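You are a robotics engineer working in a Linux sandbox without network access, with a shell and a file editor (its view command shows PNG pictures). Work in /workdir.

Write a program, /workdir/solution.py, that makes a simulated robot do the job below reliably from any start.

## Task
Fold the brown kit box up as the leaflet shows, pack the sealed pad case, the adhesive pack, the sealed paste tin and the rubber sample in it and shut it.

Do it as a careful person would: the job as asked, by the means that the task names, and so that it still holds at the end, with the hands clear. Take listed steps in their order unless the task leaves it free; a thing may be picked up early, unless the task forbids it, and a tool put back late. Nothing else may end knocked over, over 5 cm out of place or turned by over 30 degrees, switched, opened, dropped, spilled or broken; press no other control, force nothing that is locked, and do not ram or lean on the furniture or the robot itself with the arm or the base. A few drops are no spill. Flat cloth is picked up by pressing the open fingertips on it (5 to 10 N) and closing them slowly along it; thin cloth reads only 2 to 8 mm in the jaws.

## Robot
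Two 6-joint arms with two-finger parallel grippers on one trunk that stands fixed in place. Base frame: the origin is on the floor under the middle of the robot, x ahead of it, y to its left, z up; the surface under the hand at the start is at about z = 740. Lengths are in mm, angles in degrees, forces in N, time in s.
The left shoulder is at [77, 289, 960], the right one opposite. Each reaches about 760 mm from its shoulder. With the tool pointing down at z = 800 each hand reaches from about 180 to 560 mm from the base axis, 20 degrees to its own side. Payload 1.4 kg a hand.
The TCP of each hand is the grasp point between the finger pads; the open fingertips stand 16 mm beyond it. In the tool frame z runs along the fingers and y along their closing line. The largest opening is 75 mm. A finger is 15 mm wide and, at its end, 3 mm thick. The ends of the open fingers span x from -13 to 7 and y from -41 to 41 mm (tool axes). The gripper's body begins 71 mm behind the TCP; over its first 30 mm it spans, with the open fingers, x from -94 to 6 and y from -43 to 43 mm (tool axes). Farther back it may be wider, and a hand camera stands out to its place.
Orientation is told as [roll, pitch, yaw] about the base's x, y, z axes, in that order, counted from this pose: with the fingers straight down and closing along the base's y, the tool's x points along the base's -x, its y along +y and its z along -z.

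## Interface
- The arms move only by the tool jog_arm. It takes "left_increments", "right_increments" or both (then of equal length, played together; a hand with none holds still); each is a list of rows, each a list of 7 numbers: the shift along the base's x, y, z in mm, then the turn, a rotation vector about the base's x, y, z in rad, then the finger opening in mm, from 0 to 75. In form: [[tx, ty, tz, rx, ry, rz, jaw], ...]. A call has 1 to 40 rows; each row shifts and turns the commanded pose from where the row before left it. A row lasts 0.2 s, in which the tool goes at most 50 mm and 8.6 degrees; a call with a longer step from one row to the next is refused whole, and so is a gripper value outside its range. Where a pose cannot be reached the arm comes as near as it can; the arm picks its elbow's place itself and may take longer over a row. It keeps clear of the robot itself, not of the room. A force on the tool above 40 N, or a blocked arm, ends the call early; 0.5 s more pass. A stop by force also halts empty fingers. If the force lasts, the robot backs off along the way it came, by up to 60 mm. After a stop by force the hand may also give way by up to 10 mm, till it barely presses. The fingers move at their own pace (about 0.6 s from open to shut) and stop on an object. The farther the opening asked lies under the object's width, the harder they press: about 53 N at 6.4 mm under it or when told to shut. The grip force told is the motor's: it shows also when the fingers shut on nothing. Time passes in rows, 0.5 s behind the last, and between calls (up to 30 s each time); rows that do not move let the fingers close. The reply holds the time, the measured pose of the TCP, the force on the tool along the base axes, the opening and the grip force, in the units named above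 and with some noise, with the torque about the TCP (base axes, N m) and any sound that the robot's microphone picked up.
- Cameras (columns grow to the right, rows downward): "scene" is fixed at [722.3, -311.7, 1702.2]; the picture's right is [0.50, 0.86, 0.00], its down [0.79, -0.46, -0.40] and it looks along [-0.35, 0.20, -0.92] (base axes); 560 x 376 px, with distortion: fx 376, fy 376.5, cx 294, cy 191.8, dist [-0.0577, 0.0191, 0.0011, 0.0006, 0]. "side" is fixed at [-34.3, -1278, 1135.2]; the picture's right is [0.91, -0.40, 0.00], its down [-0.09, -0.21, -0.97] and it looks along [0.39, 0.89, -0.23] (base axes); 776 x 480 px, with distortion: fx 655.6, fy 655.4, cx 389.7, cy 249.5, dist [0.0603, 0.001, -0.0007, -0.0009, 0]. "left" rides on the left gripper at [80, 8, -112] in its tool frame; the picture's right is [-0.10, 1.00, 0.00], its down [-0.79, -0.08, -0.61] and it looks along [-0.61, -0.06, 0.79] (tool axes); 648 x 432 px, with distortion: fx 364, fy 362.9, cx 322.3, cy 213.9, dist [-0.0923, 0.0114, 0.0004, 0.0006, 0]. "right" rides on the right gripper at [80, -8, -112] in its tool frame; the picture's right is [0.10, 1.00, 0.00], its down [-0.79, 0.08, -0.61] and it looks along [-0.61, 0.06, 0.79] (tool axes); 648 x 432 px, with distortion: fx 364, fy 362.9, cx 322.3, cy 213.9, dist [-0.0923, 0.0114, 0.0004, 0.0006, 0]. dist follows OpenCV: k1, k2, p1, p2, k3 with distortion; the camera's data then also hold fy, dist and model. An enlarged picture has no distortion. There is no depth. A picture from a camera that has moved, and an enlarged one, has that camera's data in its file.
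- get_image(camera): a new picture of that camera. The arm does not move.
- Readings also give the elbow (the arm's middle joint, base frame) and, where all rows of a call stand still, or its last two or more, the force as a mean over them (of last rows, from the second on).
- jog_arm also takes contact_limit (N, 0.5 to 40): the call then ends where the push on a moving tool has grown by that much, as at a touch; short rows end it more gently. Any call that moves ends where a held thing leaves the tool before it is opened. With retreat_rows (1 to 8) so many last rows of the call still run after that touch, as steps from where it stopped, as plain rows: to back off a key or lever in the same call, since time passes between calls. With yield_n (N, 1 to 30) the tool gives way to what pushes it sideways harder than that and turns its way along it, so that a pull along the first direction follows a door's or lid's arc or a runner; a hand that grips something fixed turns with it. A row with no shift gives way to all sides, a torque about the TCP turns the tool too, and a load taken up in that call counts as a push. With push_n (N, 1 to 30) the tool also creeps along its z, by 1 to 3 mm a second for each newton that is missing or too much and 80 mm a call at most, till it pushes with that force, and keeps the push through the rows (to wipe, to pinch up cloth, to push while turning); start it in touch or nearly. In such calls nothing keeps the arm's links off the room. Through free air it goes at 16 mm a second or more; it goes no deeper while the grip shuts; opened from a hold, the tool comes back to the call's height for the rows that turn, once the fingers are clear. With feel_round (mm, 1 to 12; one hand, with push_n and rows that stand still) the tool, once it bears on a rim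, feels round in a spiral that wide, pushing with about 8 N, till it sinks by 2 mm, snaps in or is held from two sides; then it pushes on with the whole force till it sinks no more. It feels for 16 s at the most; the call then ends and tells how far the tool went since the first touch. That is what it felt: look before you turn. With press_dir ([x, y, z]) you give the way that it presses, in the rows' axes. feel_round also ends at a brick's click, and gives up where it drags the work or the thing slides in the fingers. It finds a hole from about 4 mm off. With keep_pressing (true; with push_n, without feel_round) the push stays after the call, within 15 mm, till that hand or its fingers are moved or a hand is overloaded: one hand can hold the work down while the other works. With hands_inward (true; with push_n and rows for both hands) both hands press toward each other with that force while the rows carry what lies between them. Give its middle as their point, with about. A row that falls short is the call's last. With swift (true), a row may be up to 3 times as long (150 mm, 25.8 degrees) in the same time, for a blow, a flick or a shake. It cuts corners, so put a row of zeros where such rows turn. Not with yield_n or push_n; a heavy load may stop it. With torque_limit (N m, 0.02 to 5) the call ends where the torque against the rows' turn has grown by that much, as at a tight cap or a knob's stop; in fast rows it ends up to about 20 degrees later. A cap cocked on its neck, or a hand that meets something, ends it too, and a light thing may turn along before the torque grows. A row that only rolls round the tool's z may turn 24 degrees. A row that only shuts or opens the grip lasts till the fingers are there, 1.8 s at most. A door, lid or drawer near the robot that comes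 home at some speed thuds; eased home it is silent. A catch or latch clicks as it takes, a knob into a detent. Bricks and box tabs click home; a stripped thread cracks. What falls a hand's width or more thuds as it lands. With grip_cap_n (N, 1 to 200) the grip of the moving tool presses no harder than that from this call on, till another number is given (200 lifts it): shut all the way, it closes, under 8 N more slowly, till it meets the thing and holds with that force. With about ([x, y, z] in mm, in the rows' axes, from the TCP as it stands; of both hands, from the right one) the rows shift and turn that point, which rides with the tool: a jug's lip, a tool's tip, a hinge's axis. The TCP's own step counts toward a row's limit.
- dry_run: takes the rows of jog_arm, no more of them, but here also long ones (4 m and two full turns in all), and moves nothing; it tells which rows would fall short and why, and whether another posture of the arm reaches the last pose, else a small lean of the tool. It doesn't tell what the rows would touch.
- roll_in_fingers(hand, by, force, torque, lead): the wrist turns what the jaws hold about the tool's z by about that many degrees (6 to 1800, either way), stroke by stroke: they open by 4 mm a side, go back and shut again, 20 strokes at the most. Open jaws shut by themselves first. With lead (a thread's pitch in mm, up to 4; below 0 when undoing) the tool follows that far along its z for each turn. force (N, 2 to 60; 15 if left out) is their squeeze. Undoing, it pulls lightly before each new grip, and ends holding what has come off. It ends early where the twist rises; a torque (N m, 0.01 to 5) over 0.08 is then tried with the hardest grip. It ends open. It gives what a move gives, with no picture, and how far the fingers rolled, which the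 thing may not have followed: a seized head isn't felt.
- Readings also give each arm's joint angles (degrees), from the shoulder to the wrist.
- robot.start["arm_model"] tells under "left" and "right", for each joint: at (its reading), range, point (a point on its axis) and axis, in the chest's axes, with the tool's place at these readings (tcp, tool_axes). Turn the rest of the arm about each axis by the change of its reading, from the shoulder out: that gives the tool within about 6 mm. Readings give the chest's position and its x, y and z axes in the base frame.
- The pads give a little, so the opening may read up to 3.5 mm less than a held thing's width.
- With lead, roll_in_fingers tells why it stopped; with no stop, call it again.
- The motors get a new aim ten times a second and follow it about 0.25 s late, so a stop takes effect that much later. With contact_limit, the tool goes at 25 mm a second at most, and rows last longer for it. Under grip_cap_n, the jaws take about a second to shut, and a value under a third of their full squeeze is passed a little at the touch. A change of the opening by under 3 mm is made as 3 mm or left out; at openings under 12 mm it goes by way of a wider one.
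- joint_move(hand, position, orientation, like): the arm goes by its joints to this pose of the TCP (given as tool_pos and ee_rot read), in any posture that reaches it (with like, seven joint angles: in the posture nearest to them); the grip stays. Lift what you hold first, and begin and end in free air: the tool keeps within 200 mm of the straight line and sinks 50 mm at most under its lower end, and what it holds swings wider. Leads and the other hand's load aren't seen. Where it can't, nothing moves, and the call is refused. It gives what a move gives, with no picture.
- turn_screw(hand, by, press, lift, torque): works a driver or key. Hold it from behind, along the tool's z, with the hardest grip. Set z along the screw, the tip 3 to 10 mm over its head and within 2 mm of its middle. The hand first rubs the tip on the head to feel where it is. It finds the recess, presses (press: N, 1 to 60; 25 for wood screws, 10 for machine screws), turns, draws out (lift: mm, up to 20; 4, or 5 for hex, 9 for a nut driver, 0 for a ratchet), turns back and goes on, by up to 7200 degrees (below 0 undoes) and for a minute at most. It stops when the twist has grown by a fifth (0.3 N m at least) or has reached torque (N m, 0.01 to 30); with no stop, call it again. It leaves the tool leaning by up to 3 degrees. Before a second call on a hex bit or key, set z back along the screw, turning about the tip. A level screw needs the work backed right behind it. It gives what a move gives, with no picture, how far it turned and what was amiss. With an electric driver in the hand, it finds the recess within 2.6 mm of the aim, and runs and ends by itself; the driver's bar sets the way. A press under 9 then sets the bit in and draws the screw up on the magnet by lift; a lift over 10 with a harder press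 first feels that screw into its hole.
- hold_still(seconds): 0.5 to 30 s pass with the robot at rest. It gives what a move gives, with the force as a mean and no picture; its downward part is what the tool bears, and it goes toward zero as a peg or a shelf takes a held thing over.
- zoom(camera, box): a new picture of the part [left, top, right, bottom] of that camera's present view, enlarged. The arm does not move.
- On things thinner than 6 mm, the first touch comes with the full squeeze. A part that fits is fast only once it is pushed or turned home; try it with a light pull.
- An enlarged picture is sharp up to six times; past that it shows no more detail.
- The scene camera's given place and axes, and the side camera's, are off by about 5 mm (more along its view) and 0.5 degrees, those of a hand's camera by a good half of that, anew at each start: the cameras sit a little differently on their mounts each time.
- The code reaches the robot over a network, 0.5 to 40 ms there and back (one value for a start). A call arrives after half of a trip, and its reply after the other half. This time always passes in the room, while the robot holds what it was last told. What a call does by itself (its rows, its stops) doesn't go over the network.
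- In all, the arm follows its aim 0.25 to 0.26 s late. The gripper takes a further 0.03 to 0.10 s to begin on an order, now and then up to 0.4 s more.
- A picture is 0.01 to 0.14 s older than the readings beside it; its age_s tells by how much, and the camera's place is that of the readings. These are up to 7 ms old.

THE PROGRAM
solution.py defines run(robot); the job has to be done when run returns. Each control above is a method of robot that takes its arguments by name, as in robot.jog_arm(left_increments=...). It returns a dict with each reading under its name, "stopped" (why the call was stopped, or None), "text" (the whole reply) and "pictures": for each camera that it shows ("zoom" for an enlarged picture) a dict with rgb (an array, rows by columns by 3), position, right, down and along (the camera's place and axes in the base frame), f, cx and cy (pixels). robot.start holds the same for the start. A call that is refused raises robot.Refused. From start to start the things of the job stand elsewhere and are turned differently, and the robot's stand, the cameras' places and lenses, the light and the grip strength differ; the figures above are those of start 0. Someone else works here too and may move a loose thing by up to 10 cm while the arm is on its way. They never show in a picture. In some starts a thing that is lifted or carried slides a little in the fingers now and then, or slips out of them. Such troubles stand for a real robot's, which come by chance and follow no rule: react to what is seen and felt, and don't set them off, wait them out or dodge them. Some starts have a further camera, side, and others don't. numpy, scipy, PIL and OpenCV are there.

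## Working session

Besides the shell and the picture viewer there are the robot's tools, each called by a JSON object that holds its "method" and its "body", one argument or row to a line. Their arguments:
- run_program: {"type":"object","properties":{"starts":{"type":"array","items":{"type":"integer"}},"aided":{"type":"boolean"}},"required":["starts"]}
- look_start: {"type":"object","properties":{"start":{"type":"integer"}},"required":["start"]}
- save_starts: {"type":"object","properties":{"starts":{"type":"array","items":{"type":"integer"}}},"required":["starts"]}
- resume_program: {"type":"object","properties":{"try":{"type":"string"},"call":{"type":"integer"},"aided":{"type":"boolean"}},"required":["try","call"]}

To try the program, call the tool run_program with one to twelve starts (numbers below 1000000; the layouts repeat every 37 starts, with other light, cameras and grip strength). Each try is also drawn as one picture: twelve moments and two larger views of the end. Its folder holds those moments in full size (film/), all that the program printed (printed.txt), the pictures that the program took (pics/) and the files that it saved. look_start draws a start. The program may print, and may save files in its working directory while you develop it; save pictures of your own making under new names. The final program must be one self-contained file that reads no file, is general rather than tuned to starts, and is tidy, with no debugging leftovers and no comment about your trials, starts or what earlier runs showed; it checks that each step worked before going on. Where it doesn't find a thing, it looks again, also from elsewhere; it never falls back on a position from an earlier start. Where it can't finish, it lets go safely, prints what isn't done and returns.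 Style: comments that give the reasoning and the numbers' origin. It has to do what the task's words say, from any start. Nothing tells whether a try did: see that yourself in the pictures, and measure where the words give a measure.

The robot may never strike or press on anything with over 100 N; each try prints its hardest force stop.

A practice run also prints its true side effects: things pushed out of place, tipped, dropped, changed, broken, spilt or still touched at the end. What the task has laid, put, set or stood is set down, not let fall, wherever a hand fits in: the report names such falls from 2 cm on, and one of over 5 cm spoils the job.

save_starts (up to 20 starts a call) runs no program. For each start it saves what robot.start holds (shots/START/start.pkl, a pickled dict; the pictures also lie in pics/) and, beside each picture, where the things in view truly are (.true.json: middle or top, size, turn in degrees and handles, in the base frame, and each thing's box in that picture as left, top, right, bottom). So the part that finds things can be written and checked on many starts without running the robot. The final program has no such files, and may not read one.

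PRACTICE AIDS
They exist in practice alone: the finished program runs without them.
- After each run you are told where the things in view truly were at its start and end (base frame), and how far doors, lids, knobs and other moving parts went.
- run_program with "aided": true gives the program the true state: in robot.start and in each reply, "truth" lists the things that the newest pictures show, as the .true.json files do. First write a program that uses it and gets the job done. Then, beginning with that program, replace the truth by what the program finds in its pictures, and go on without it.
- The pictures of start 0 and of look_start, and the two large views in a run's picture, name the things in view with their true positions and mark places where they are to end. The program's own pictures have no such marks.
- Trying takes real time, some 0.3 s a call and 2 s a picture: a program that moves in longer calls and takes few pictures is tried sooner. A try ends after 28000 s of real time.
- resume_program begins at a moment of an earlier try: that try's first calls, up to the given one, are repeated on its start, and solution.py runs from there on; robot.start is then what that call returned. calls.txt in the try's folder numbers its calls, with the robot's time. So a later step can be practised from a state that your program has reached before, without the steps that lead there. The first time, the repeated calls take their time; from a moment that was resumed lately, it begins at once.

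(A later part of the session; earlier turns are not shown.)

```bash
cd /workdir; cat src/9c_pack.py; cat dev/dbg2.py
```

```text
# ---------------------------------------------------------------- packing

FLOOR = TABLE + CARD
# Wings, flap and back ears come down along the walls; this much of the floor (least and most u, v) stays free.
FREE = np.array([[-84, -81], [84, 72]])
CELLS = (40, -40), (-40, -40), (40, 29), (-40, 29)    # the hardest to reach first
SQUEEZE = 10.    # holds many times a thing's weight, and spares a light carton
CARRY = 72.    # clears the walls, which are 56 mm high
TILTS = 15, 25, 5, 35, -10, 42, -22, 48


def room_inside(box, thing):
    rim = box.local(thing.rim())[:, :2]
    return min((rim - FREE[0]).min(), (FREE[1] - rim).min())


def azimuth_of(hand, point):
    return atan(*(point - shoulder(hand))[1::-1])


def round_thing(thing, azimuth, tilt, jaw, up=0.):
    """The fingertips low on either side of a thing. The hand tilts only about the fingers' closing line."""
    R = tool(azimuth, tilt, azimuth)
    height = thing.middle[2] - thing.size[2] / 2 + 4 + 6 * abs(sin(tilt)) + up
    return Key((thing.middle + 5 * R[:, 2]) * [1, 1, 0] + height * UP, R, jaw)


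def pick_keys(thing, azimuth, tilt, width):
    wide = min(75, width + 26)
    over = round_thing(thing, azimuth, tilt, 75, 20)
    return [over._replace(p=over.p - 60 * over.R[:, 2])] + [round_thing(thing, azimuth, tilt, jaw, up) for jaw, up in
                                                            ((wide, 26), (wide, 0), (width, 0), (width, CARRY))]


def put_keys(thing, azimuth, tilt, width):
    keys = [round_thing(thing, azimuth, tilt, jaw, up) for jaw, up in ((width, CARRY), (width, 10), (width, -1), (width + 10, 0), (width + 10, CARRY))]
    keys[2] = keys[2]._replace(wrench=wrench_at(-2 * UP))
    return keys


def ways_round(hand, thing):
    """(cost, azimuth of the hand, the thing's turn in it, its width between the fingers). The shutting
    fingers turn a square thing that they meet a little askew."""
    ahead, (length, width, _) = azimuth_of(hand, thing.middle), thing.size
    if KINDS[thing.name].round:
        return [(abs(spin) / 45, ahead + spin, 0, width) for spin in (0, 30, -30, 60, -60, 90, -90, 110, -110)]
    ways = [(thing.pose[2] - twist + skew, twist, length if twist % 180 else width, skew)
            for twist in (0, 90, 180, 270) for skew in (0, 12, -12, 24, -24)]
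    return [(abs(wrap(azimuth - ahead)) / 45 + abs(skew) / 4 + 2 * (across > 50), azimuth, twist, across) for azimuth, twist, across, skew in ways
            if abs(wrap(azimuth - ahead)) < 115 and across + abs(skew) / 3 < 65]


def plan_put(room, box, hand, name, tilt, twist, width, spots):
    """The best of these (cost, x, y, height) for setting a thing down, as (thing there, azimuth)."""
    def margin_of(put, need):
        thing = put[0]
        margin = min([other.distance(thing.rim()).min() - 3 for other in room.things.values()] + [np.inf])
        if thing.middle[2] - thing.size[2] / 2 > TABLE + 1:
            margin = min(margin, room_inside(box, thing) - 3)
        return margin if margin < need else min(margin, room.margin(hand, put_keys(*put, tilt, width), (), need, room.parked(OTHER[hand]), box))

    options = []
    for cost, *place, foot in spots:
        ahead = azimuth_of(hand, np.array([*place, foot]))
        for azimuth in box.pose[2] + np.arange(0, 360, 22.5):
            spin = abs(wrap(azimuth - ahead))
            if spin < (115 if foot > TABLE else 25):
                options.append((cost + spin / 60, (Thing(name, [*place, azimuth + twist], foot), azimuth)))
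    return best(options, margin_of)


def free_cells(room, box):
    cells = [box.point(*cell, CARD) for cell in CELLS]
    return [(2 * i, *cell) for i, cell in enumerate(cells) if all(norm((thing.middle - cell)[:2]) > 38 for thing in room.things.values())]


def free_spots(room, box):
    """Places on the bench, near the left arm and clear of everything, at which to take a thing anew."""
    spots = [np.array([x, y, TABLE]) for x in np.arange(room.bench.edge + 50, room.bench.back - 50, 40) for y in box.pose[1] + np.arange(170, 500, 40)]
    return [(abs(norm((spot - shoulder('left'))[:2]) - 440) / 30, *spot) for spot in spots
            if all(thing.distance(spot) > 60 for thing in room.things.values())]


def plan_carry(room, thing, spots):
    """The best (hand, tilt, width, azimuth at the thing, thing at its goal, azimuth there)."""
    def margin_of(way, need):
        hand, tilt, azimuth, twist, width = way
        pick = pick_keys(thing, azimuth, tilt, width)
        margin = room.margin(hand, pick, (), need, room.parked(OTHER[hand]))
        if margin < need:
            return margin
        if (hand, tilt, twist) not in puts:
            puts[hand, tilt, twist] = plan_put(room, room.box, hand, thing.name, tilt, twist, width, spots)
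        put, score = puts[hand, tilt, twist]
        if put is None:
            return -np.inf
        return min(margin, 8 + score / 2 - 4, room.margin(hand, [pick[-1], put_keys(*put, tilt, width)[0]], (), need, room.parked(OTHER[hand])))

    puts = {}
    way = best([(cost + abs(tilt - 15) / 12 + 2 * (hand == 'right'), (hand, tilt, *grip))
                for hand in HANDS for tilt in TILTS for cost, *grip in ways_round(hand, thing)], margin_of)[0]
    if way is not None:
        hand, tilt, azimuth, twist, width = way
        return hand, tilt, width, azimuth, *puts[hand, tilt, twist][0]
    return None


def plan_cells(room, box, floor, name):
    """Whether the left hand gets at every free cell."""
    def score_of(cell):
        return max(plan_put(room, box, 'left', 'paste tin', tilt, 0, 46, [(0, *cell[1:])])[1] - abs(tilt - 15) / 12 for tilt in (15, 30))

    score = 8.
    for cell in free_cells(room, box):
        score = min(score, score_of(cell))
        if score <= floor:
            return None, floor
    return True, score


def view_of(rig, thing):
    """A hand and a pose from which its camera sees the whole thing, over the walls if it is in the box."""
    room, box, views = rig.room, rig.room.box, []
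    rim = np.r_[thing.rim(1), thing.rim(-.5)]
    for hand in HANDS:
        arm, (place, axes) = rig.arms[hand], MOUNT[hand]
        for dx, dy, z, spin, tilt, side in rig.belief.random.uniform([-200, -150, 70, -110, 0, 0], [100, 150, 240, 110, 40, 360], (700, 6)):
            p = thing.middle + [dx, dy, z]
            key = Key(p, tool(azimuth_of(hand, p) + spin, tilt, side), 75)
            eye = key.p + key.R @ place
            if in_sight((np.r_[rim, 1.6 * rim - .6 * thing.middle] - eye) @ key.R @ axes).all():
                at_brim = box.local(rim + (eye - rim) * ((TABLE + 56 - rim[:, 2:]) / (eye[2] - rim[:, 2:])))
                hidden = (np.abs(at_brim[:, :2] + [0, 3]) > [88, 80]).any(1).mean() * (room_inside(box, thing) > -30)
                q, slack = link_angles(hand, key.p, key.R, arm.cal)
                if slack > 15 and (q > Q_LOW + 8).all() and (q < Q_HIGH - 8).all():
                    views.append((norm(eye - thing.middle) + 2000 * hidden + np.abs(q - arm.goal).max() + 60 * (hand == 'right'), hand, key))
    for _, hand, key in sorted(views, key=lambda view: view[0]):
        if room.margin(hand, [key], need=15, other=room.parked(OTHER[hand])) > 15:
            return hand, key
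    return None, None


def locate(rig, name):
    """Looks where the thing should be, then with the scene camera, then all over the bench and the box."""
    def seen_from(hand, key):
        if key is None:
            return False
        rig.park(OTHER[hand])
        rig.travel(hand, key, 1)
        picture = rig.picture(hand)
        rig.glance(picture)
        return name in spot(rig, picture, [name])

    room = rig.room
    if name in room.things and seen_from(*view_of(rig, room.things[name])):
        return room.things[name]
    for hand in HANDS:
        rig.park(hand)
    rig.look('scene')
    if name in spot(rig, rig.picture('scene')):
        seen_from(*view_of(rig, room.things[name]))
        return room.things[name]
    places = [room.box.point(*cell, 0)[:2] for cell in CELLS]
    places += [(room.bench.edge + x, room.box.pose[1] + y) for y in (170, 320, 470) for x in (70, 220, 370)]
    for place in places:
        if seen_from(*view_of(rig, Thing(name, [*place, 0]))):
            return room.things[name]
    raise Trouble(f'the {name} is not to be seen')


def carry(rig, thing, hand, tilt, width, azimuth, goal, goal_azimuth):
    """Takes the thing and sets it down at its goal. Returns where it should be now."""
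    room, arm = rig.room, rig.arms[hand]

    def check():
        if abs(arm.gap + 1 - width) > 6:
            raise Stopped(f'the {thing.name} is not in the fingers')

    rig.park(OTHER[hand])
    room.things[thing.name] = thing
    rig.travel(hand, pick_keys(thing, azimuth, tilt, width)[0], 1)
    picture = rig.picture(hand)
    if not spot(rig, picture, [thing.name]) and room_inside(room.box, thing) < -30:
        return thing
    seen = room.things.pop(thing.name)
    twist = 0 if KINDS[thing.name].round else wrap(2 * (seen.pose[2] - thing.pose[2])) / 2
    if norm(seen.middle - thing.middle) > 15 or abs(twist) > 12:
        return seen
    pick, planned, there = pick_keys(seen, azimuth + twist, tilt, width), room.box, seen
    try:
        rig.move(hand, pick[1:2], 16, rest=1)
        rig.move(hand, pick[2:3], 8, rest=1)
        rig.settle(hand)
        arm.jaw = 0
        rig.move(hand, [pick[3]._replace(jaw=0)], rest=6, grip_cap_n=SQUEEZE)
        check()
        rig.move(hand, [pick[4]._replace(jaw=0)])
        check()
        there = Thing(thing.name, (seen.pose + goal.pose) / 2)
        rig.move(hand, [put_keys(goal, goal_azimuth, tilt, width)[0]._replace(jaw=0)], 16, rest=1)
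        check()
        rig.belief.moved(2)
        rig.glance(rig.picture(hand))
        there = goal
        if room_inside(planned, goal) > -30:
            there = Thing(thing.name, [*room.box.point(*planned.local(goal.middle))[:2], goal.pose[2]], FLOOR)
        put = put_keys(there, goal_azimuth, tilt, width)
        rig.move(hand, [put[1]._replace(jaw=0)], 8, rest=1)
        rig.settle(hand, 1.5)
        rig.move(hand, [put[2]._replace(jaw=0)], 3, rest=2)
        arm.jaw = put[3].jaw
        rig.move(hand, put[3:4], rest=3)
        rig.move(hand, put[4:], 10)
    except Stopped as stop:
        print(stop)
        set_down(rig, hand, width)
    return there


def set_down(rig, hand, width):
    """Lowers what the hand may still hold until it stands, and only then lets go."""
    arm = rig.arms[hand]
    p, R = arm.key()[:2]
    if arm.jaw == 0 and arm.gap > 10:
        with suppress(Stopped):
            rig.move(hand, [Key(p * [1, 1, 0] + (TABLE + 8) * UP, R, 0)], 5, contact_limit=6)
    rig.escape(hand, min(75, width + 10))


def pack(rig):
    room = rig.room
    spot(rig, rig.picture('scene'), [name for name in KINDS if name not in room.things])
    make_room(rig, plan_cells, 'packing')
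    for name in KINDS:
        for _ in range(7):
            thing = locate(rig, name) if name not in room.things or room_inside(room.box, room.things[name]) > -30 or _ else room.things[name]
            if room_inside(room.box, thing) > 0:
                break
            del room.things[name]
            plan = plan_carry(room, thing, free_cells(room, room.box)) or plan_carry(room, thing, free_spots(room, room.box))
            room.things[name] = carry(rig, thing, *plan) if plan else thing
            if not plan:
                raise Trouble(f'the {name} is out of reach')
        else:
            raise Trouble(f'the {name} does not get into the box')

import pickle,base64,time,zlib
np.set_printoptions(precision=1,suppress=True,linewidth=200)
TN={'right side':'near','left side':'far','right front ear':'near front ear','right back ear':'near back ear','left front ear':'far front ear','left back ear':'far back ear',
 'front wall':'front','wall top':'top','inner wall':'inner','back wall':'back','lid':'lid','lid flap':'flap','right lid wing':'near wing','left lid wing':'far wing'}
DBG=dict(trace=None,looks=False)
import builtins,traceback
LOGF=open('log.txt','w')
def print(*a,**k): builtins.print(*a,**k,file=LOGF); LOGF.flush()
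def say(*a): print(*a); builtins.print(*a)
class Counted:
    def __init__(s,r,n0): s._r=r; s.n=n0; s.start=r.start; s.Refused=r.Refused; s.T={}; s.note(r.start)
    def note(s,rep):
        s.now={t['name']:t for t in rep.get('truth',[])}; s.T.update(s.now); s.t=rep.get('time_s',getattr(s,'t',0))
        for k,v in rep.items():
            if 'sound' in k or 'hear' in k or 'micro' in k: print('   SOUND',k,v,s.t)
    def __getattr__(s,k):
        f=getattr(s._r,k)
        def g(**kw):
            s.n+=1; rep=f(**kw); s.note(rep); return rep
        return g
def hinges(b,now=False): return {TN[n[14:]]:t['now'] for n,t in (b.robot.now if now else b.robot.T).items() if 'now' in t and n[14:] in TN}
def short(n): return ''.join(w[0] for w in n.split()) if ' ' in n else n
def ang(b,*names):
    d=hinges(b); return ' '.join('%s=%.0f'%(short(n),d[n]) for n in (names or [n for n in HINGES if abs(d.get(n,0))>1.5]) if n in d)
def errs(b):
    d=hinges(b,True); a=b.room.box.angles.get
    return ' '.join('%s:%.0f/%.0f~%.0f'%(short(n),a(n),d[n],b.belief.doubt(n)) for n in d if abs(a(n)-d[n])>3.5 and abs(a(n)-d[n])>1.5*b.belief.doubt(n))
def ck(b,name):
    pickle.dump(dict(n=b.robot.n,t=b.robot.t,a={h:b.arms[h].__dict__ for h in HANDS},T=b.robot.T,x=b.belief.x,P=b.belief.P,loose=b.belief.loose,clicks=b.clicks,bench=tuple(b.room.bench),extra=getattr(b,'extra',{}),things={k:t.__dict__ for k,t in b.room.things.items()}),open('ck_%s.pkl'%name,'wb')); print('CK',name,b.robot.n,'t%.0f'%b.robot.t)
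def restore(b,st):
    b.arms={}; b.clicks=st.get('clicks',0); b.extra=st['extra']
    for h in HANDS: b.arms[h]=Arm.__new__(Arm); b.arms[h].adrift=False; b.arms[h].__dict__.update(st['a'][h])
    b.room=Room(b.arms); b.belief=Belief(); b.belief.x,b.belief.P=st['x'],st['P']; b.belief.loose=st.get('loose',b.belief.loose); b.room.bench=Bench(*st['bench']); b.believe()
    for k,d in st.get('things',{}).items(): b.room.things[k]=Thing.__new__(Thing); b.room.things[k].__dict__.update(d)
def rig(robot):
    sts=[pickle.loads(zlib.decompress(base64.b64decode(c))) for c in ([CK] if isinstance(CK,str) else CK or [])]
    def off(st):
        if 't' in st and 'time_s' in robot.start: return abs(st['t']-robot.start['time_s'])/3
        pics=robot.start.get('pictures',{})
        return min([norm(np.array(pics[h]['position'])-st['a'][h]['p']-st['a'][h]['R']@MOUNT[h][0]) for h in HANDS if h in pics] or [99]) if 'left_tool_pos' not in robot.start else sum(norm(np.array(robot.start[h+'_tool_pos'])-st['a'][h]['p']+st['a'][h]['R']@TIP) for h in HANDS)
    st=min(sts,key=off) if sts else None
    if len(sts)>1: print('ck off',[round(off(s),1) for s in sts])
    r=Counted(robot,st['n'] if st else 0)
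    if st is None:
        b=Rig(r); b.extra={}; return b
    b=Rig.__new__(Rig); b.robot=r; b.reply=robot.start; r.T={**st['T'],**r.T}; restore(b,st)
    return b
_send,_update,_look=Rig.send,Belief.update,Rig.look
def _s(b,h,*a,**k):
    try: _send(b,h,*a,**k)
    finally:
        t=DBG['trace'] and DBG['trace'](b)
        if t: print('  ',t)
LOG=[]
def _u(bel,pic,*a,**k):
    x,P=bel.x.copy(),bel.P.copy(); f=_update(bel,pic,*a,**k); LOG.append((pic.camera,pic.links,np.packbits(pic.free>0),x,P.astype(np.float32),bel.x.copy(),DBG.get('n'))); return f
_picture=Rig.picture
def _p(b,*a,**k): p=_picture(b,*a,**k); DBG['n']=(p.position,hinges(b,True)); return p
def _l(b,cam,*a,**k):
    f=_look(b,cam,*a,**k); e=errs(b)
    if DBG['looks'] or f is None or e and DBG.get('errs'): print('   look',b.robot.n,cam,'%.2f'%f.share if f else 'FAILED',e)
    return f
def dump(): open('looks.pkl','wb').write(zlib.compress(pickle.dumps(LOG)))
Rig.send,Belief.update,Rig.look,Rig.picture=_s,_u,_l,_p
CAMS={}
def zoom_at(b,cam,P,half):
    if cam not in CAMS: CAMS[cam]=b.robot.get_image(camera=cam)['pictures'][cam]
    pic=CAMS[cam]; C=(P-pic['position'])@np.stack([pic['right'],pic['down'],pic['along']],1); u,v=pic['f']*C[:2]/C[2]+[pic['cx'],pic['cy']]; w=half*pic['f']/C[2]; a=pic['rgb'].shape[0]/pic['rgb'].shape[1]
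    return b.robot.zoom(camera=cam,box=[float(u-w),float(v-w*a),float(u+w),float(v+w*a)])['pictures']['zoom']
def state(b,h,name):
    A=b.arms[h]; p,R=A.pose(); o,ax=b.room.box.crease(name); out,up=cross(UP,ax),UP; e=R[:,1]*np.sign(R[:,1]@out); i=p-e*A.gap/2-o
    return 'r%.0f i%.0f,%.0f gap%.1f g%.0f F%.0f a%.0f'%(atan(e@up,e@out),-i@out,i@up+1.5,A.gap,A.grip,-A.force()[2],hinges(b).get(name,np.nan))
def tipzoom(b,h,out,half=22,both=False):
    A=b.arms[h]; R=A.pose()[1]; s=0 if both else np.sign(R[:,1]@out); place,axes=MOUNT[h]; pic=b.robot.start.get('pictures',{}).get(h) or dict(f=364,cx=322,cy=214)
    C=(np.array([0,s*A.gap/2,-4.])-place)@axes; u,v=pic['f']*C[:2]/C[2]+[pic['cx'],pic['cy']]; w=half*pic['f']/C[2]
    b.robot.zoom(camera=h,box=[float(u-w),float(v-w*2/3),float(u+w),float(v+w*2/3)])

MODE=[0]
def tpose(b):
    t=b.robot.T.get('brown kit box'); return np.r_[t['centre'][:2],wrap(t['yaw']+180)] if t and 'yaw' in t else np.zeros(3)
def logged(f,label,what):
    def g(b,*a):
        p0=tpose(b); S=[]; mv=b.move
        def move(h,*x,**k):
            try: mv(h,*x,**k)
            finally: A=b.arms[h]; S.append('%.0f/%.0f/%s'%(A.gap,A.grip,what(b,a,p0)))
        b.move=move
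        try: return f(b,*a)
        finally: del b.move; print(label(*a),'|',*S,'=>',what(b,a,p0),'d',*np.round(tpose(b)-p0).astype(int),'t%.0f'%b.robot.t)
    return g
def hs(b,*n): d=hinges(b); return ','.join('%.0f'%d.get(k,np.nan) for k in n)
pinch=logged(pinch,lambda n,k,*g:'%s %s %s'%(k.__name__,short(n),g),lambda b,a,p:hs(b,*(('front','top','inner') if a[0]=='top' else a[:1])))
shift=logged(shift,lambda g,grip:'shift %s %s'%(g.round(),grip),lambda b,a,p:hs(b,a[1][0]))
fold_ear=logged(fold_ear,lambda n,g:'ear %s %s'%(short(n),g),lambda b,a,p:hs(b,a[0],PANELS[a[0]].parent)+',y%.0f'%(tpose(b)-p)[2])
def truthify(b,*names):
    d=hinges(b)
    for n in names or d: b.belief.folded(n,d[n],1.5)
    b.belief.moved(4); b.believe()
def mv(b,h,ks,*a,**k):
    for _ in range(3):
        try: return b.move(h,ks,*a,**k)
        except Stopped as e:
            print(str(e)[:70])
            if 'held thing' not in str(e): return
def closeview(b,h,P,want,n=1500):
    """pose whose camera sees P from about direction `want` (from P to camera)"""
    rg=np.random.default_rng(0); arm=b.arms[h]; place,axes=MOUNT[h]; out=[]
    for dx,dy,z,spin,tilt,side in rg.uniform([-150,-200,0,-180,0,0],[150,50,150,180,45,360],(n*4,6)):
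        p=P+[dx,dy,z]; R=tool(spin,tilt,side); c=p+R@place; C=(P-c)@(R@axes)
        if C[2]<50 or abs(C[0]/C[2])>.6 or not -.45<C[1]/C[2]<.1: continue
        d=norm(c-P); out.append((d+600*(1-(c-P)@want/d),Key(p,R,75)))
    for s,k in sorted(out,key=lambda o:o[0]):
        if b.room.margin(h,[k],need=15)>15 and b.route(h,k)[0]>8: print('view',round(s)); return k
def hz(b,h,P,half):
    pic=b.picture(h); eye,axes=b.belief.camera(pic); C=(P-eye)@axes; u,v=364*C[:2]/C[2]+[322,214]; w=half*364/C[2]
    b.robot.zoom(camera=h,box=[float(u-w),float(v-w*2/3),float(u+w),float(v+w*2/3)])
def H(b): d=hinges(b); return ','.join('%.1f'%d[k] for k in ('front','top','inner','near','far','near front ear','far front ear'))
```

```bash
cd /workdir; cat dev/ed.py; cat src/9b_lid.py; sed -n 1,95p src/4b_things.py
```

```text
def sub(f,a,b,n=1):
    f='/workdir/'+f; s=open(f).read(); assert a in s,(f,a); open(f,'w').write(s.replace(a,b,n))
def cut(f,a,b,new):
    f='/workdir/'+f; s=open(f).read(); i=s.index(a); j=s.index(b,i) if b else len(s); open(f,'w').write(s[:i]+new+s[j:])


# ---------------------------------------------------------------- the lid, with two hands

LID = 163.    # from its crease to the flap's
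LID_PARTS = 'back', 'lid', 'flap', 'near wing', 'far wing'
TILT = 28.    # lifts the lid's end above the rack


def across(box, roll, lean):
    """Tool axes with the fingers closing along v. A roll tips the hand toward the lid, a lean away from the robot."""
    return box.axes @ turn(roll * EX) @ turn(lean * EY) @ DOWN


def lid_key(box, lean, back, lid, radius, roll, force, off=0.):
    """The shut fingers push on the lid's outside. While they are steeper than the lid, its end rests on them."""
    folds = {'back': back, 'lid': lid}
    R, t = box.folded(folds).frames()['lid']
    steeper = max(100 - roll - back - lid, 0)
    off += (LID - radius) * sin(steeper) / cos(steeper) + 2.5 * abs(cos(roll + back + lid - 90))
    return Key(t + R @ [0, PANELS['lid'].pivot[1] - radius, -off], across(box, roll, lean), 0, wrench_at(force * R[:, 2]), folds)


def tilt_keys(box, lean):
    """Over the front wall, astride it, shut on it, and tipped about its foot."""
    R, p, tipped = across(box, 0, lean), box.point(0, 83.2, 24), Box(box.pose, box.angles, TILT)
    return [Key(p + 60 * UP, R, 50), Key(p, R, 50), Key(p, R, 5, wrench_at(-4 * UP)),
            Key(tipped.point(0, 83.2, 24), across(tipped, 0, lean), 5, wrench_at(-4 * UP))]


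def raise_keys(box, lean, flat):
    """Under the lifted end of the lid with the hand rolled `flat`, round till the back wall meets the ears,
    and gently back. The lid's own crease gives some 10 degrees on the way."""
    box = Box(box.pose, box.angles, TILT)
    under = lid_key(box, lean, -4, 0, 145, flat, 0, 8)
    keys = [under._replace(p=under.p - 60 * box.axes[:, 1]), under]
    keys += [lid_key(box, lean, back, 8, 145, np.interp(back, [10, 45], [flat, 58]), 1.6) for back in np.linspace(0, 88, 7)]
    return keys + [lid_key(box, lean, back, lid, 140, 58, force, off) for back, lid, force, off in
                   ((90, 15, 2.2, 0), (85, 12, 1, 0), (60, 10, .5, 0), (40, 6, 0, 0), (40, 6, 0, 25))]


def plan_raise(room, box, floor, name):
    def left_margin(lean, need):
        return room.margin('left', tilt_keys(box, lean), FRONT_PARTS, need, room.parked('right'), box)

    def right_margin(grip, need):
        return room.margin('right', raise_keys(box, *grip), LID_PARTS, need, room.arms['left'].shape(tilt_keys(box, left)[-1]),
                           Box(box.pose, box.angles, TILT))

    left, score = best([(abs(lean + 10) / 10, lean) for lean in (0, -15, -30)], left_margin, floor)
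    if left is None:
        return None, floor
    right, other = best([(abs(grip[0] + 30) / 10, grip) for grip in product((-22, -30, -38), (84, 76))], right_margin, floor)
    return right and (left, right), min(score, other)


def lift_lid(rig, left, right):
    """The left hand holds the box tipped up by its front wall while the right one raises back wall and lid."""
    room = rig.room
    if arrive(rig, 'left', tilt_keys(room.box, left)[0]):
        box = room.box
        hold, push = tilt_keys(box, left), raise_keys(box, *right)
        try:
            rig.move('left', hold[1:2])
            rig.move('left', hold[2:3], 4, rest=3)
            if not 6 < rig.arms['left'].gap < 12:
                raise Stopped('the front wall was not caught')
            rig.move('left', hold[3:], 8, rest=2)
            room.box = Box(box.pose, box.angles, TILT)
            rig.travel('right', push[0], 1)
            rig.belief.folded('back', 40, 10)
            rig.belief.folded('lid', 8, 8)
            rig.move('right', push[1:10], 10)
            rig.wait(6)
            rig.move('right', push[10:], 14)
            room.box = room.box.folded({'back': 40, 'lid': 6})
            rig.park('right')
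            rig.move('left', hold[2:3], 8)
            rig.move('left', hold[1:2], rest=2)
            rig.move('left', hold[:1])
        except Stopped as stop:
            print(stop)
            rig.escape('left')
            rig.escape('right')
        rig.belief.moved(12)
    inspect(rig, 'left', 'back', 'lid', sure=3)


def raise_lid(rig):
    for _ in range(3):
        if rig.room.box.angles['back'] > 30:
            return
        lift_lid(rig, *make_room(rig, plan_raise, 'lid'))
    raise Trouble('the lid does not stay up')


def stop_keys(box, lean):
    """The shut fingers stand against the front wall, high up, so that the box can neither slide nor tip."""
    R, p = across(box, -42, lean), box.point(0, 90, 38)
    return [Key(p - 50 * R[:, 2], R, 0), Key(p, R, 0)]


def shut_keys(box, lean):
    """The front fingertip stands the lid up, slides down it, and carries it over until the wings are in.
    The other one then comes down on the back wall, and the two hold the corner between them."""
    def key(back, lid, radius, force, gap=0., off=0.):
        one = lid_key(box, lean, back, lid, radius, 40, force, off)
        gap = (box.local(one.p)[1] + 88) / cos(40) if gap is None else gap
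        return one._replace(p=one.p - gap / 2 * one.R[:, 1], jaw=gap, wrench=wrench_at(one.wrench[:3], gap / 2 * one.R[:, 1]))

    back, lid = box.angles['back'], box.angles['lid']
    if back + lid < 100:
        keys = [key(back, lid, 135, 0, off=30), key(back, lid, 135, 0), key(max(80, back), lid + 8, 135, 1), key(88, lid + 10, 55, 1.5)]
    else:
        keys = [key(back, lid, 55, 0, off=30), key(back, lid, 55, 0)]
    return keys + [key(90, max(42, lid), 50, 2, 20), key(90, max(42, lid), 50, 2, 75), key(90, 62, 50, 1.8, 75), key(90, 62, 50, 1.8, None)]


def tuck_keys(box, lean, slip=0.):
    """One fingertip folds the flap past square while the other one brings the lid down, until the flap's edge
    is behind the front wall. The hand then rolls the first one out, and presses the lid home with the second.
    `slip` shifts all that toward the front wall."""
    gap, radius, start = 58, 32, box.angles['flap']

    def key(lid, flap, off=0., roll=None, press=1.):
        folds = {'back': 90, 'lid': lid, 'flap': flap}
        frames = box.folded(folds).frames()
        (R, t), (top, corner) = frames['flap'], frames['lid']
        if roll is None:
            tip = t + R @ [0, PANELS['flap'].pivot[1] - radius, 0]
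            axes = across(box, 90 - lid - np.degrees(np.arcsin((tip - corner) @ top[:, 2] / gap)), lean)
            push = min(3.5 * max(flap - start, 0), crease_moment(flap)) / radius * .85
        else:
            axes, push = across(box, roll, lean), 0
            tip = corner + top @ [0, PANELS['lid'].pivot[1] - 108, 0] + gap * axes[:, 1]
        lever = gap / 2 * axes[:, 1]
        return Key(tip - lever + off * UP + slip * box.axes[:, 1], axes, gap,
                   wrench_at(push * R[:, 2], lever) + wrench_at(press * top[:, 2], -lever), folds)

    return ([key(62, start, 40, press=0), key(62, start, 5, press=0), key(63, 70, press=0), key(65, 85, press=0), key(68, 106)]
            + [key(72, 110), key(78, 108), key(80, 98, roll=-8, press=2), key(84, 94, roll=2, press=3)]
            + [key(90, 90, off, 7, press) for off, press in ((2, 4), (5, 0), (40, 0))])


def plan_shut(room, box, floor, name):
    def left_margin(lean, need):
        return min(room.margin('left', keys(box, lean), FRONT_PARTS + LID_PARTS, need, room.parked('right'), box)
                   for keys in (tuck_keys, stop_keys))

    def right_margin(lean, need):
        keys = shut_keys(box, lean)
        return min(room.margin('right', keys, LID_PARTS, need, room.arms['left'].shape(stop_keys(box, left)[-1]), box) + 4,
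                   room.margin('right', keys[-1:], LID_PARTS, need, room.arms['left'].shape(tuck_keys(box, left)[5]), box))

    leans = [(abs(lean + 10) / 10, lean) for lean in (0, -15, -28)]
    left, score = best(leans, left_margin, floor)
    if left is None:
        return None, floor
    right, other = best(leans, right_margin, floor)
    return (None if right is None else (left, right)), min(score, other)


def tuck_lid(rig, left, right):
    """The box weighs next to nothing, so each hand in turn takes up the other one's push."""
    room = rig.room
    if arrive(rig, 'left', stop_keys(room.box, left)[0]):
        stop, push = stop_keys(room.box, left), shut_keys(room.box, right)
        try:
            rig.move('left', stop[1:], 6, rest=1)
            rig.travel('right', push[0], 1)
            rig.belief.folded('back', 89, 2)
            rig.belief.folded('lid', 60, 10)
            rig.belief.moved(4)
            rig.move('right', push[1:], 8, rest=2, brace=.8)
            rig.move('left', stop[:1])
            rig.believe()
            rig.travel('left', tuck_keys(room.box, left)[0], 1)
            rig.look('left')
            if room.box.angles['lid'] < 50:
                raise Stopped('the wings catch on the side walls')
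            box = room.box
            tuck = tuck_keys(box, left)
            rig.move('left', tuck[1:2], rest=1)
            rig.move('left', tuck[2:5], 6, rest=2, brace=.6)
            rig.belief.folded('flap', 106, 8)
            rig.belief.folded('lid', 68, 3)
            rig.belief.moved(3)
            rig.look('left')
            slip = np.clip(room.box.angles['flap'] - 104, -16, 16) * .4    # a degree is 0.56 mm at the fingertip
            tuck = tuck_keys(box, left, slip)
            rig.move('left', tuck[5:10], 6, rest=5, brace=.6)
            rig.move('left', tuck[10:])
            rig.move('right', [Key(push[-1].p - 70 * push[-1].R[:, 2], push[-1].R, push[-1].jaw)])
        except Stopped as trouble:
            print(trouble)
            rig.escape('left')
            rig.escape('right')
        for name, angle, spread in (('back', 87, 4), ('lid', 88, 14), ('flap', 75, 20)):
            rig.belief.folded(name, angle, spread)
        rig.belief.moved(10)
        rig.believe()
    rig.park('left')
    inspect(rig, 'right', 'back', 'lid')


def shut_lid(rig):
    """With its flap anywhere but inside, the lid springs up by 15 degrees or more."""
    for _ in range(5):
        tuck_lid(rig, *make_room(rig, plan_shut, 'lid'))
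        if rig.room.box.angles['back'] > 82 and rig.room.box.angles['back'] + rig.room.box.angles['lid'] > 174:
            return
    raise Trouble('the lid does not stay shut')


# ---------------------------------------------------------------- seeing the things and the bench

# Sizes as measured in pictures. A hue is the direction of (log R/G, log G/B) from the bench's grey,
# and `tint` about half its length; the card lies at 45 degrees, between the tin and the pack.
Kind = namedtuple('Kind', 'size round hue leeway tint')
KINDS = {'pad case': Kind((62, 46, 18), False, 223, 25, .13), 'adhesive pack': Kind((75, 32, 20), False, 82, 20, .3),
         'paste tin': Kind((46, 46, 19), True, 2, 20, .22), 'rubber sample': Kind((40, 40, 18), True, 145, 25, .19)}
COMPASS = np.stack([cos(np.arange(0, 360, 15)), sin(np.arange(0, 360, 15))], 1)


class Thing:
    def __init__(self, name, pose, foot=TABLE):
        self.name, self.pose, self.size = name, np.array(pose, float), np.array(KINDS[name].size, float)
        self.middle = np.array([*pose[:2], foot + self.size[2] / 2])
        self.axes = turn(pose[2] * UP)

    def rim(self, level=0.):
        """Points round its side: at the top for level 1, at the foot for -1."""
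        rim = COMPASS if KINDS[self.name].round else COMPASS / np.abs(COMPASS).max(1, keepdims=True)
        return self.middle + np.c_[rim, np.full(len(rim), level)] * self.size / 2 @ self.axes.T

    def distance(self, points):
        local = (points - self.middle) @ self.axes
        out = np.abs(local) - self.size / 2
        if KINDS[self.name].round:
            out = np.stack([norm(local[..., :2]) - self.size[0] / 2, out[..., 2]], -1)
        return norm(np.maximum(out, 0)) + np.minimum(out.max(-1), 0)


def patches(picture, name):
    """The outlines of the patches that have this thing's colour."""
    kind, colour = KINDS[name], -np.diff(picture.logs)
    grey = (norm(colour) < .15) & (picture.light > np.log(60)) & (picture.free > 0)
    colour = colour - (np.median(colour[grey], 0) if grey.any() else 0)
    like = (np.abs(wrap(atan(colour[..., 1], colour[..., 0]) - kind.hue)) < kind.leeway) & (norm(colour) > kind.tint)
    like = cv2.morphologyEx((like & (picture.free > 0)).astype(np.uint8), cv2.MORPH_CLOSE, np.ones((5, 5)))
    outlines = cv2.findContours(like, cv2.RETR_EXTERNAL, cv2.CHAIN_APPROX_SIMPLE)[0]
    return [outline[:, 0].astype(float) for outline in outlines if cv2.contourArea(outline) > 25]


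def on_level(picture, pixel, eye, axes, z):
    ray = axes @ [*((pixel - picture.centre) / picture.f), 1]
    return eye + ray * (z - eye[2]) / min(ray[2], -.05)


def find_thing(picture, eye, axes, name, foot=TABLE):
    """Fits the thing's shape to each patch by how far both reach in 24 directions. Other things of its
    colour, and the thing itself when it is partly hidden, don't fit."""
    best = 1, None
    for outline in patches(picture, name):
        reach = (outline @ COMPASS.T).max(0) + .5
        middle = on_level(picture, (outline.min(0) + outline.max(0)) / 2, eye, axes, foot + 10)
        pixel_mm = (middle - eye) @ axes[:, 2] / picture.f
        if not 30 < np.ptp(outline, axis=0).max() * pixel_mm < 120 or np.abs(middle[:2] - [430, 0]).max() > 480:
            continue

        def misses(pose):
            thing = Thing(name, pose, foot)
            seen = (np.r_[thing.rim(1), thing.rim(-1)] - eye) @ axes
            miss = ((picture.f * seen[:, :2] / seen[:, 2:] + picture.centre) @ COMPASS.T).max(0) - reach
            return miss - np.clip(miss.mean(), -1, 1)    # blur swells or shrinks a patch by a pixel

        for yaw in [0] if KINDS[name].round else [0, 45, 90, 135]:
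            fit = least_squares(misses, [*middle[:2], yaw], diff_step=1e-4, max_nfev=15)
            miss = np.sqrt(np.mean(fit.fun ** 2)) / (.8 + 1 / pixel_mm)
            if miss < best[0]:
                best = miss, Thing(name, fit.x, foot)
    return best[1]


def find_step(views, box, image, xs, ys):
    """The steps in `image` along lines across the bench, as the median over each line, where neither
    card nor arms cover it."""
    points = np.stack(np.broadcast_arrays(xs[:, None], ys, TABLE), -1)
    bare = np.min(list(box.distances(points).values()), 0) > 12
    steps = []
    for picture, eye, axes in views:
        before, behind = (picture.pixels(points + dx * EX, eye, axes) for dx in (-5, 5))
        seen = bare & (np.minimum(sample(picture.free, before), sample(picture.free, behind)) > .99)
        steps.append(np.where(seen, sample(image(picture), behind) - sample(image(picture), before), np.nan))
    steps = [line[~np.isnan(line)] for line in np.concatenate(steps, 1)]
    return np.array([np.median(line) if len(line) > 10 else 0. for line in steps])


def find_bench(views, box):
    """The bench's edge shows as a step in brightness, and the leaflet's foot, 347 mm behind it, as one
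    in colour. Both run across in front of the robot."""
    x, y = box.pose[:2]
    xs = np.arange(x - 215, x - 90, 2)
    edge = np.abs(find_step(views, box, lambda picture: picture.light, xs, np.arange(y - 330, y + 300, 6)))
    foot = find_step(views, box, lambda picture: picture.tan, xs + 347, np.arange(y - 130, y + 130, 4))
    edge = xs[(np.sqrt(edge) + 2 * np.sqrt(foot.clip(0))).argmax()]
    return Bench(edge, edge + 347, y - 350)
```

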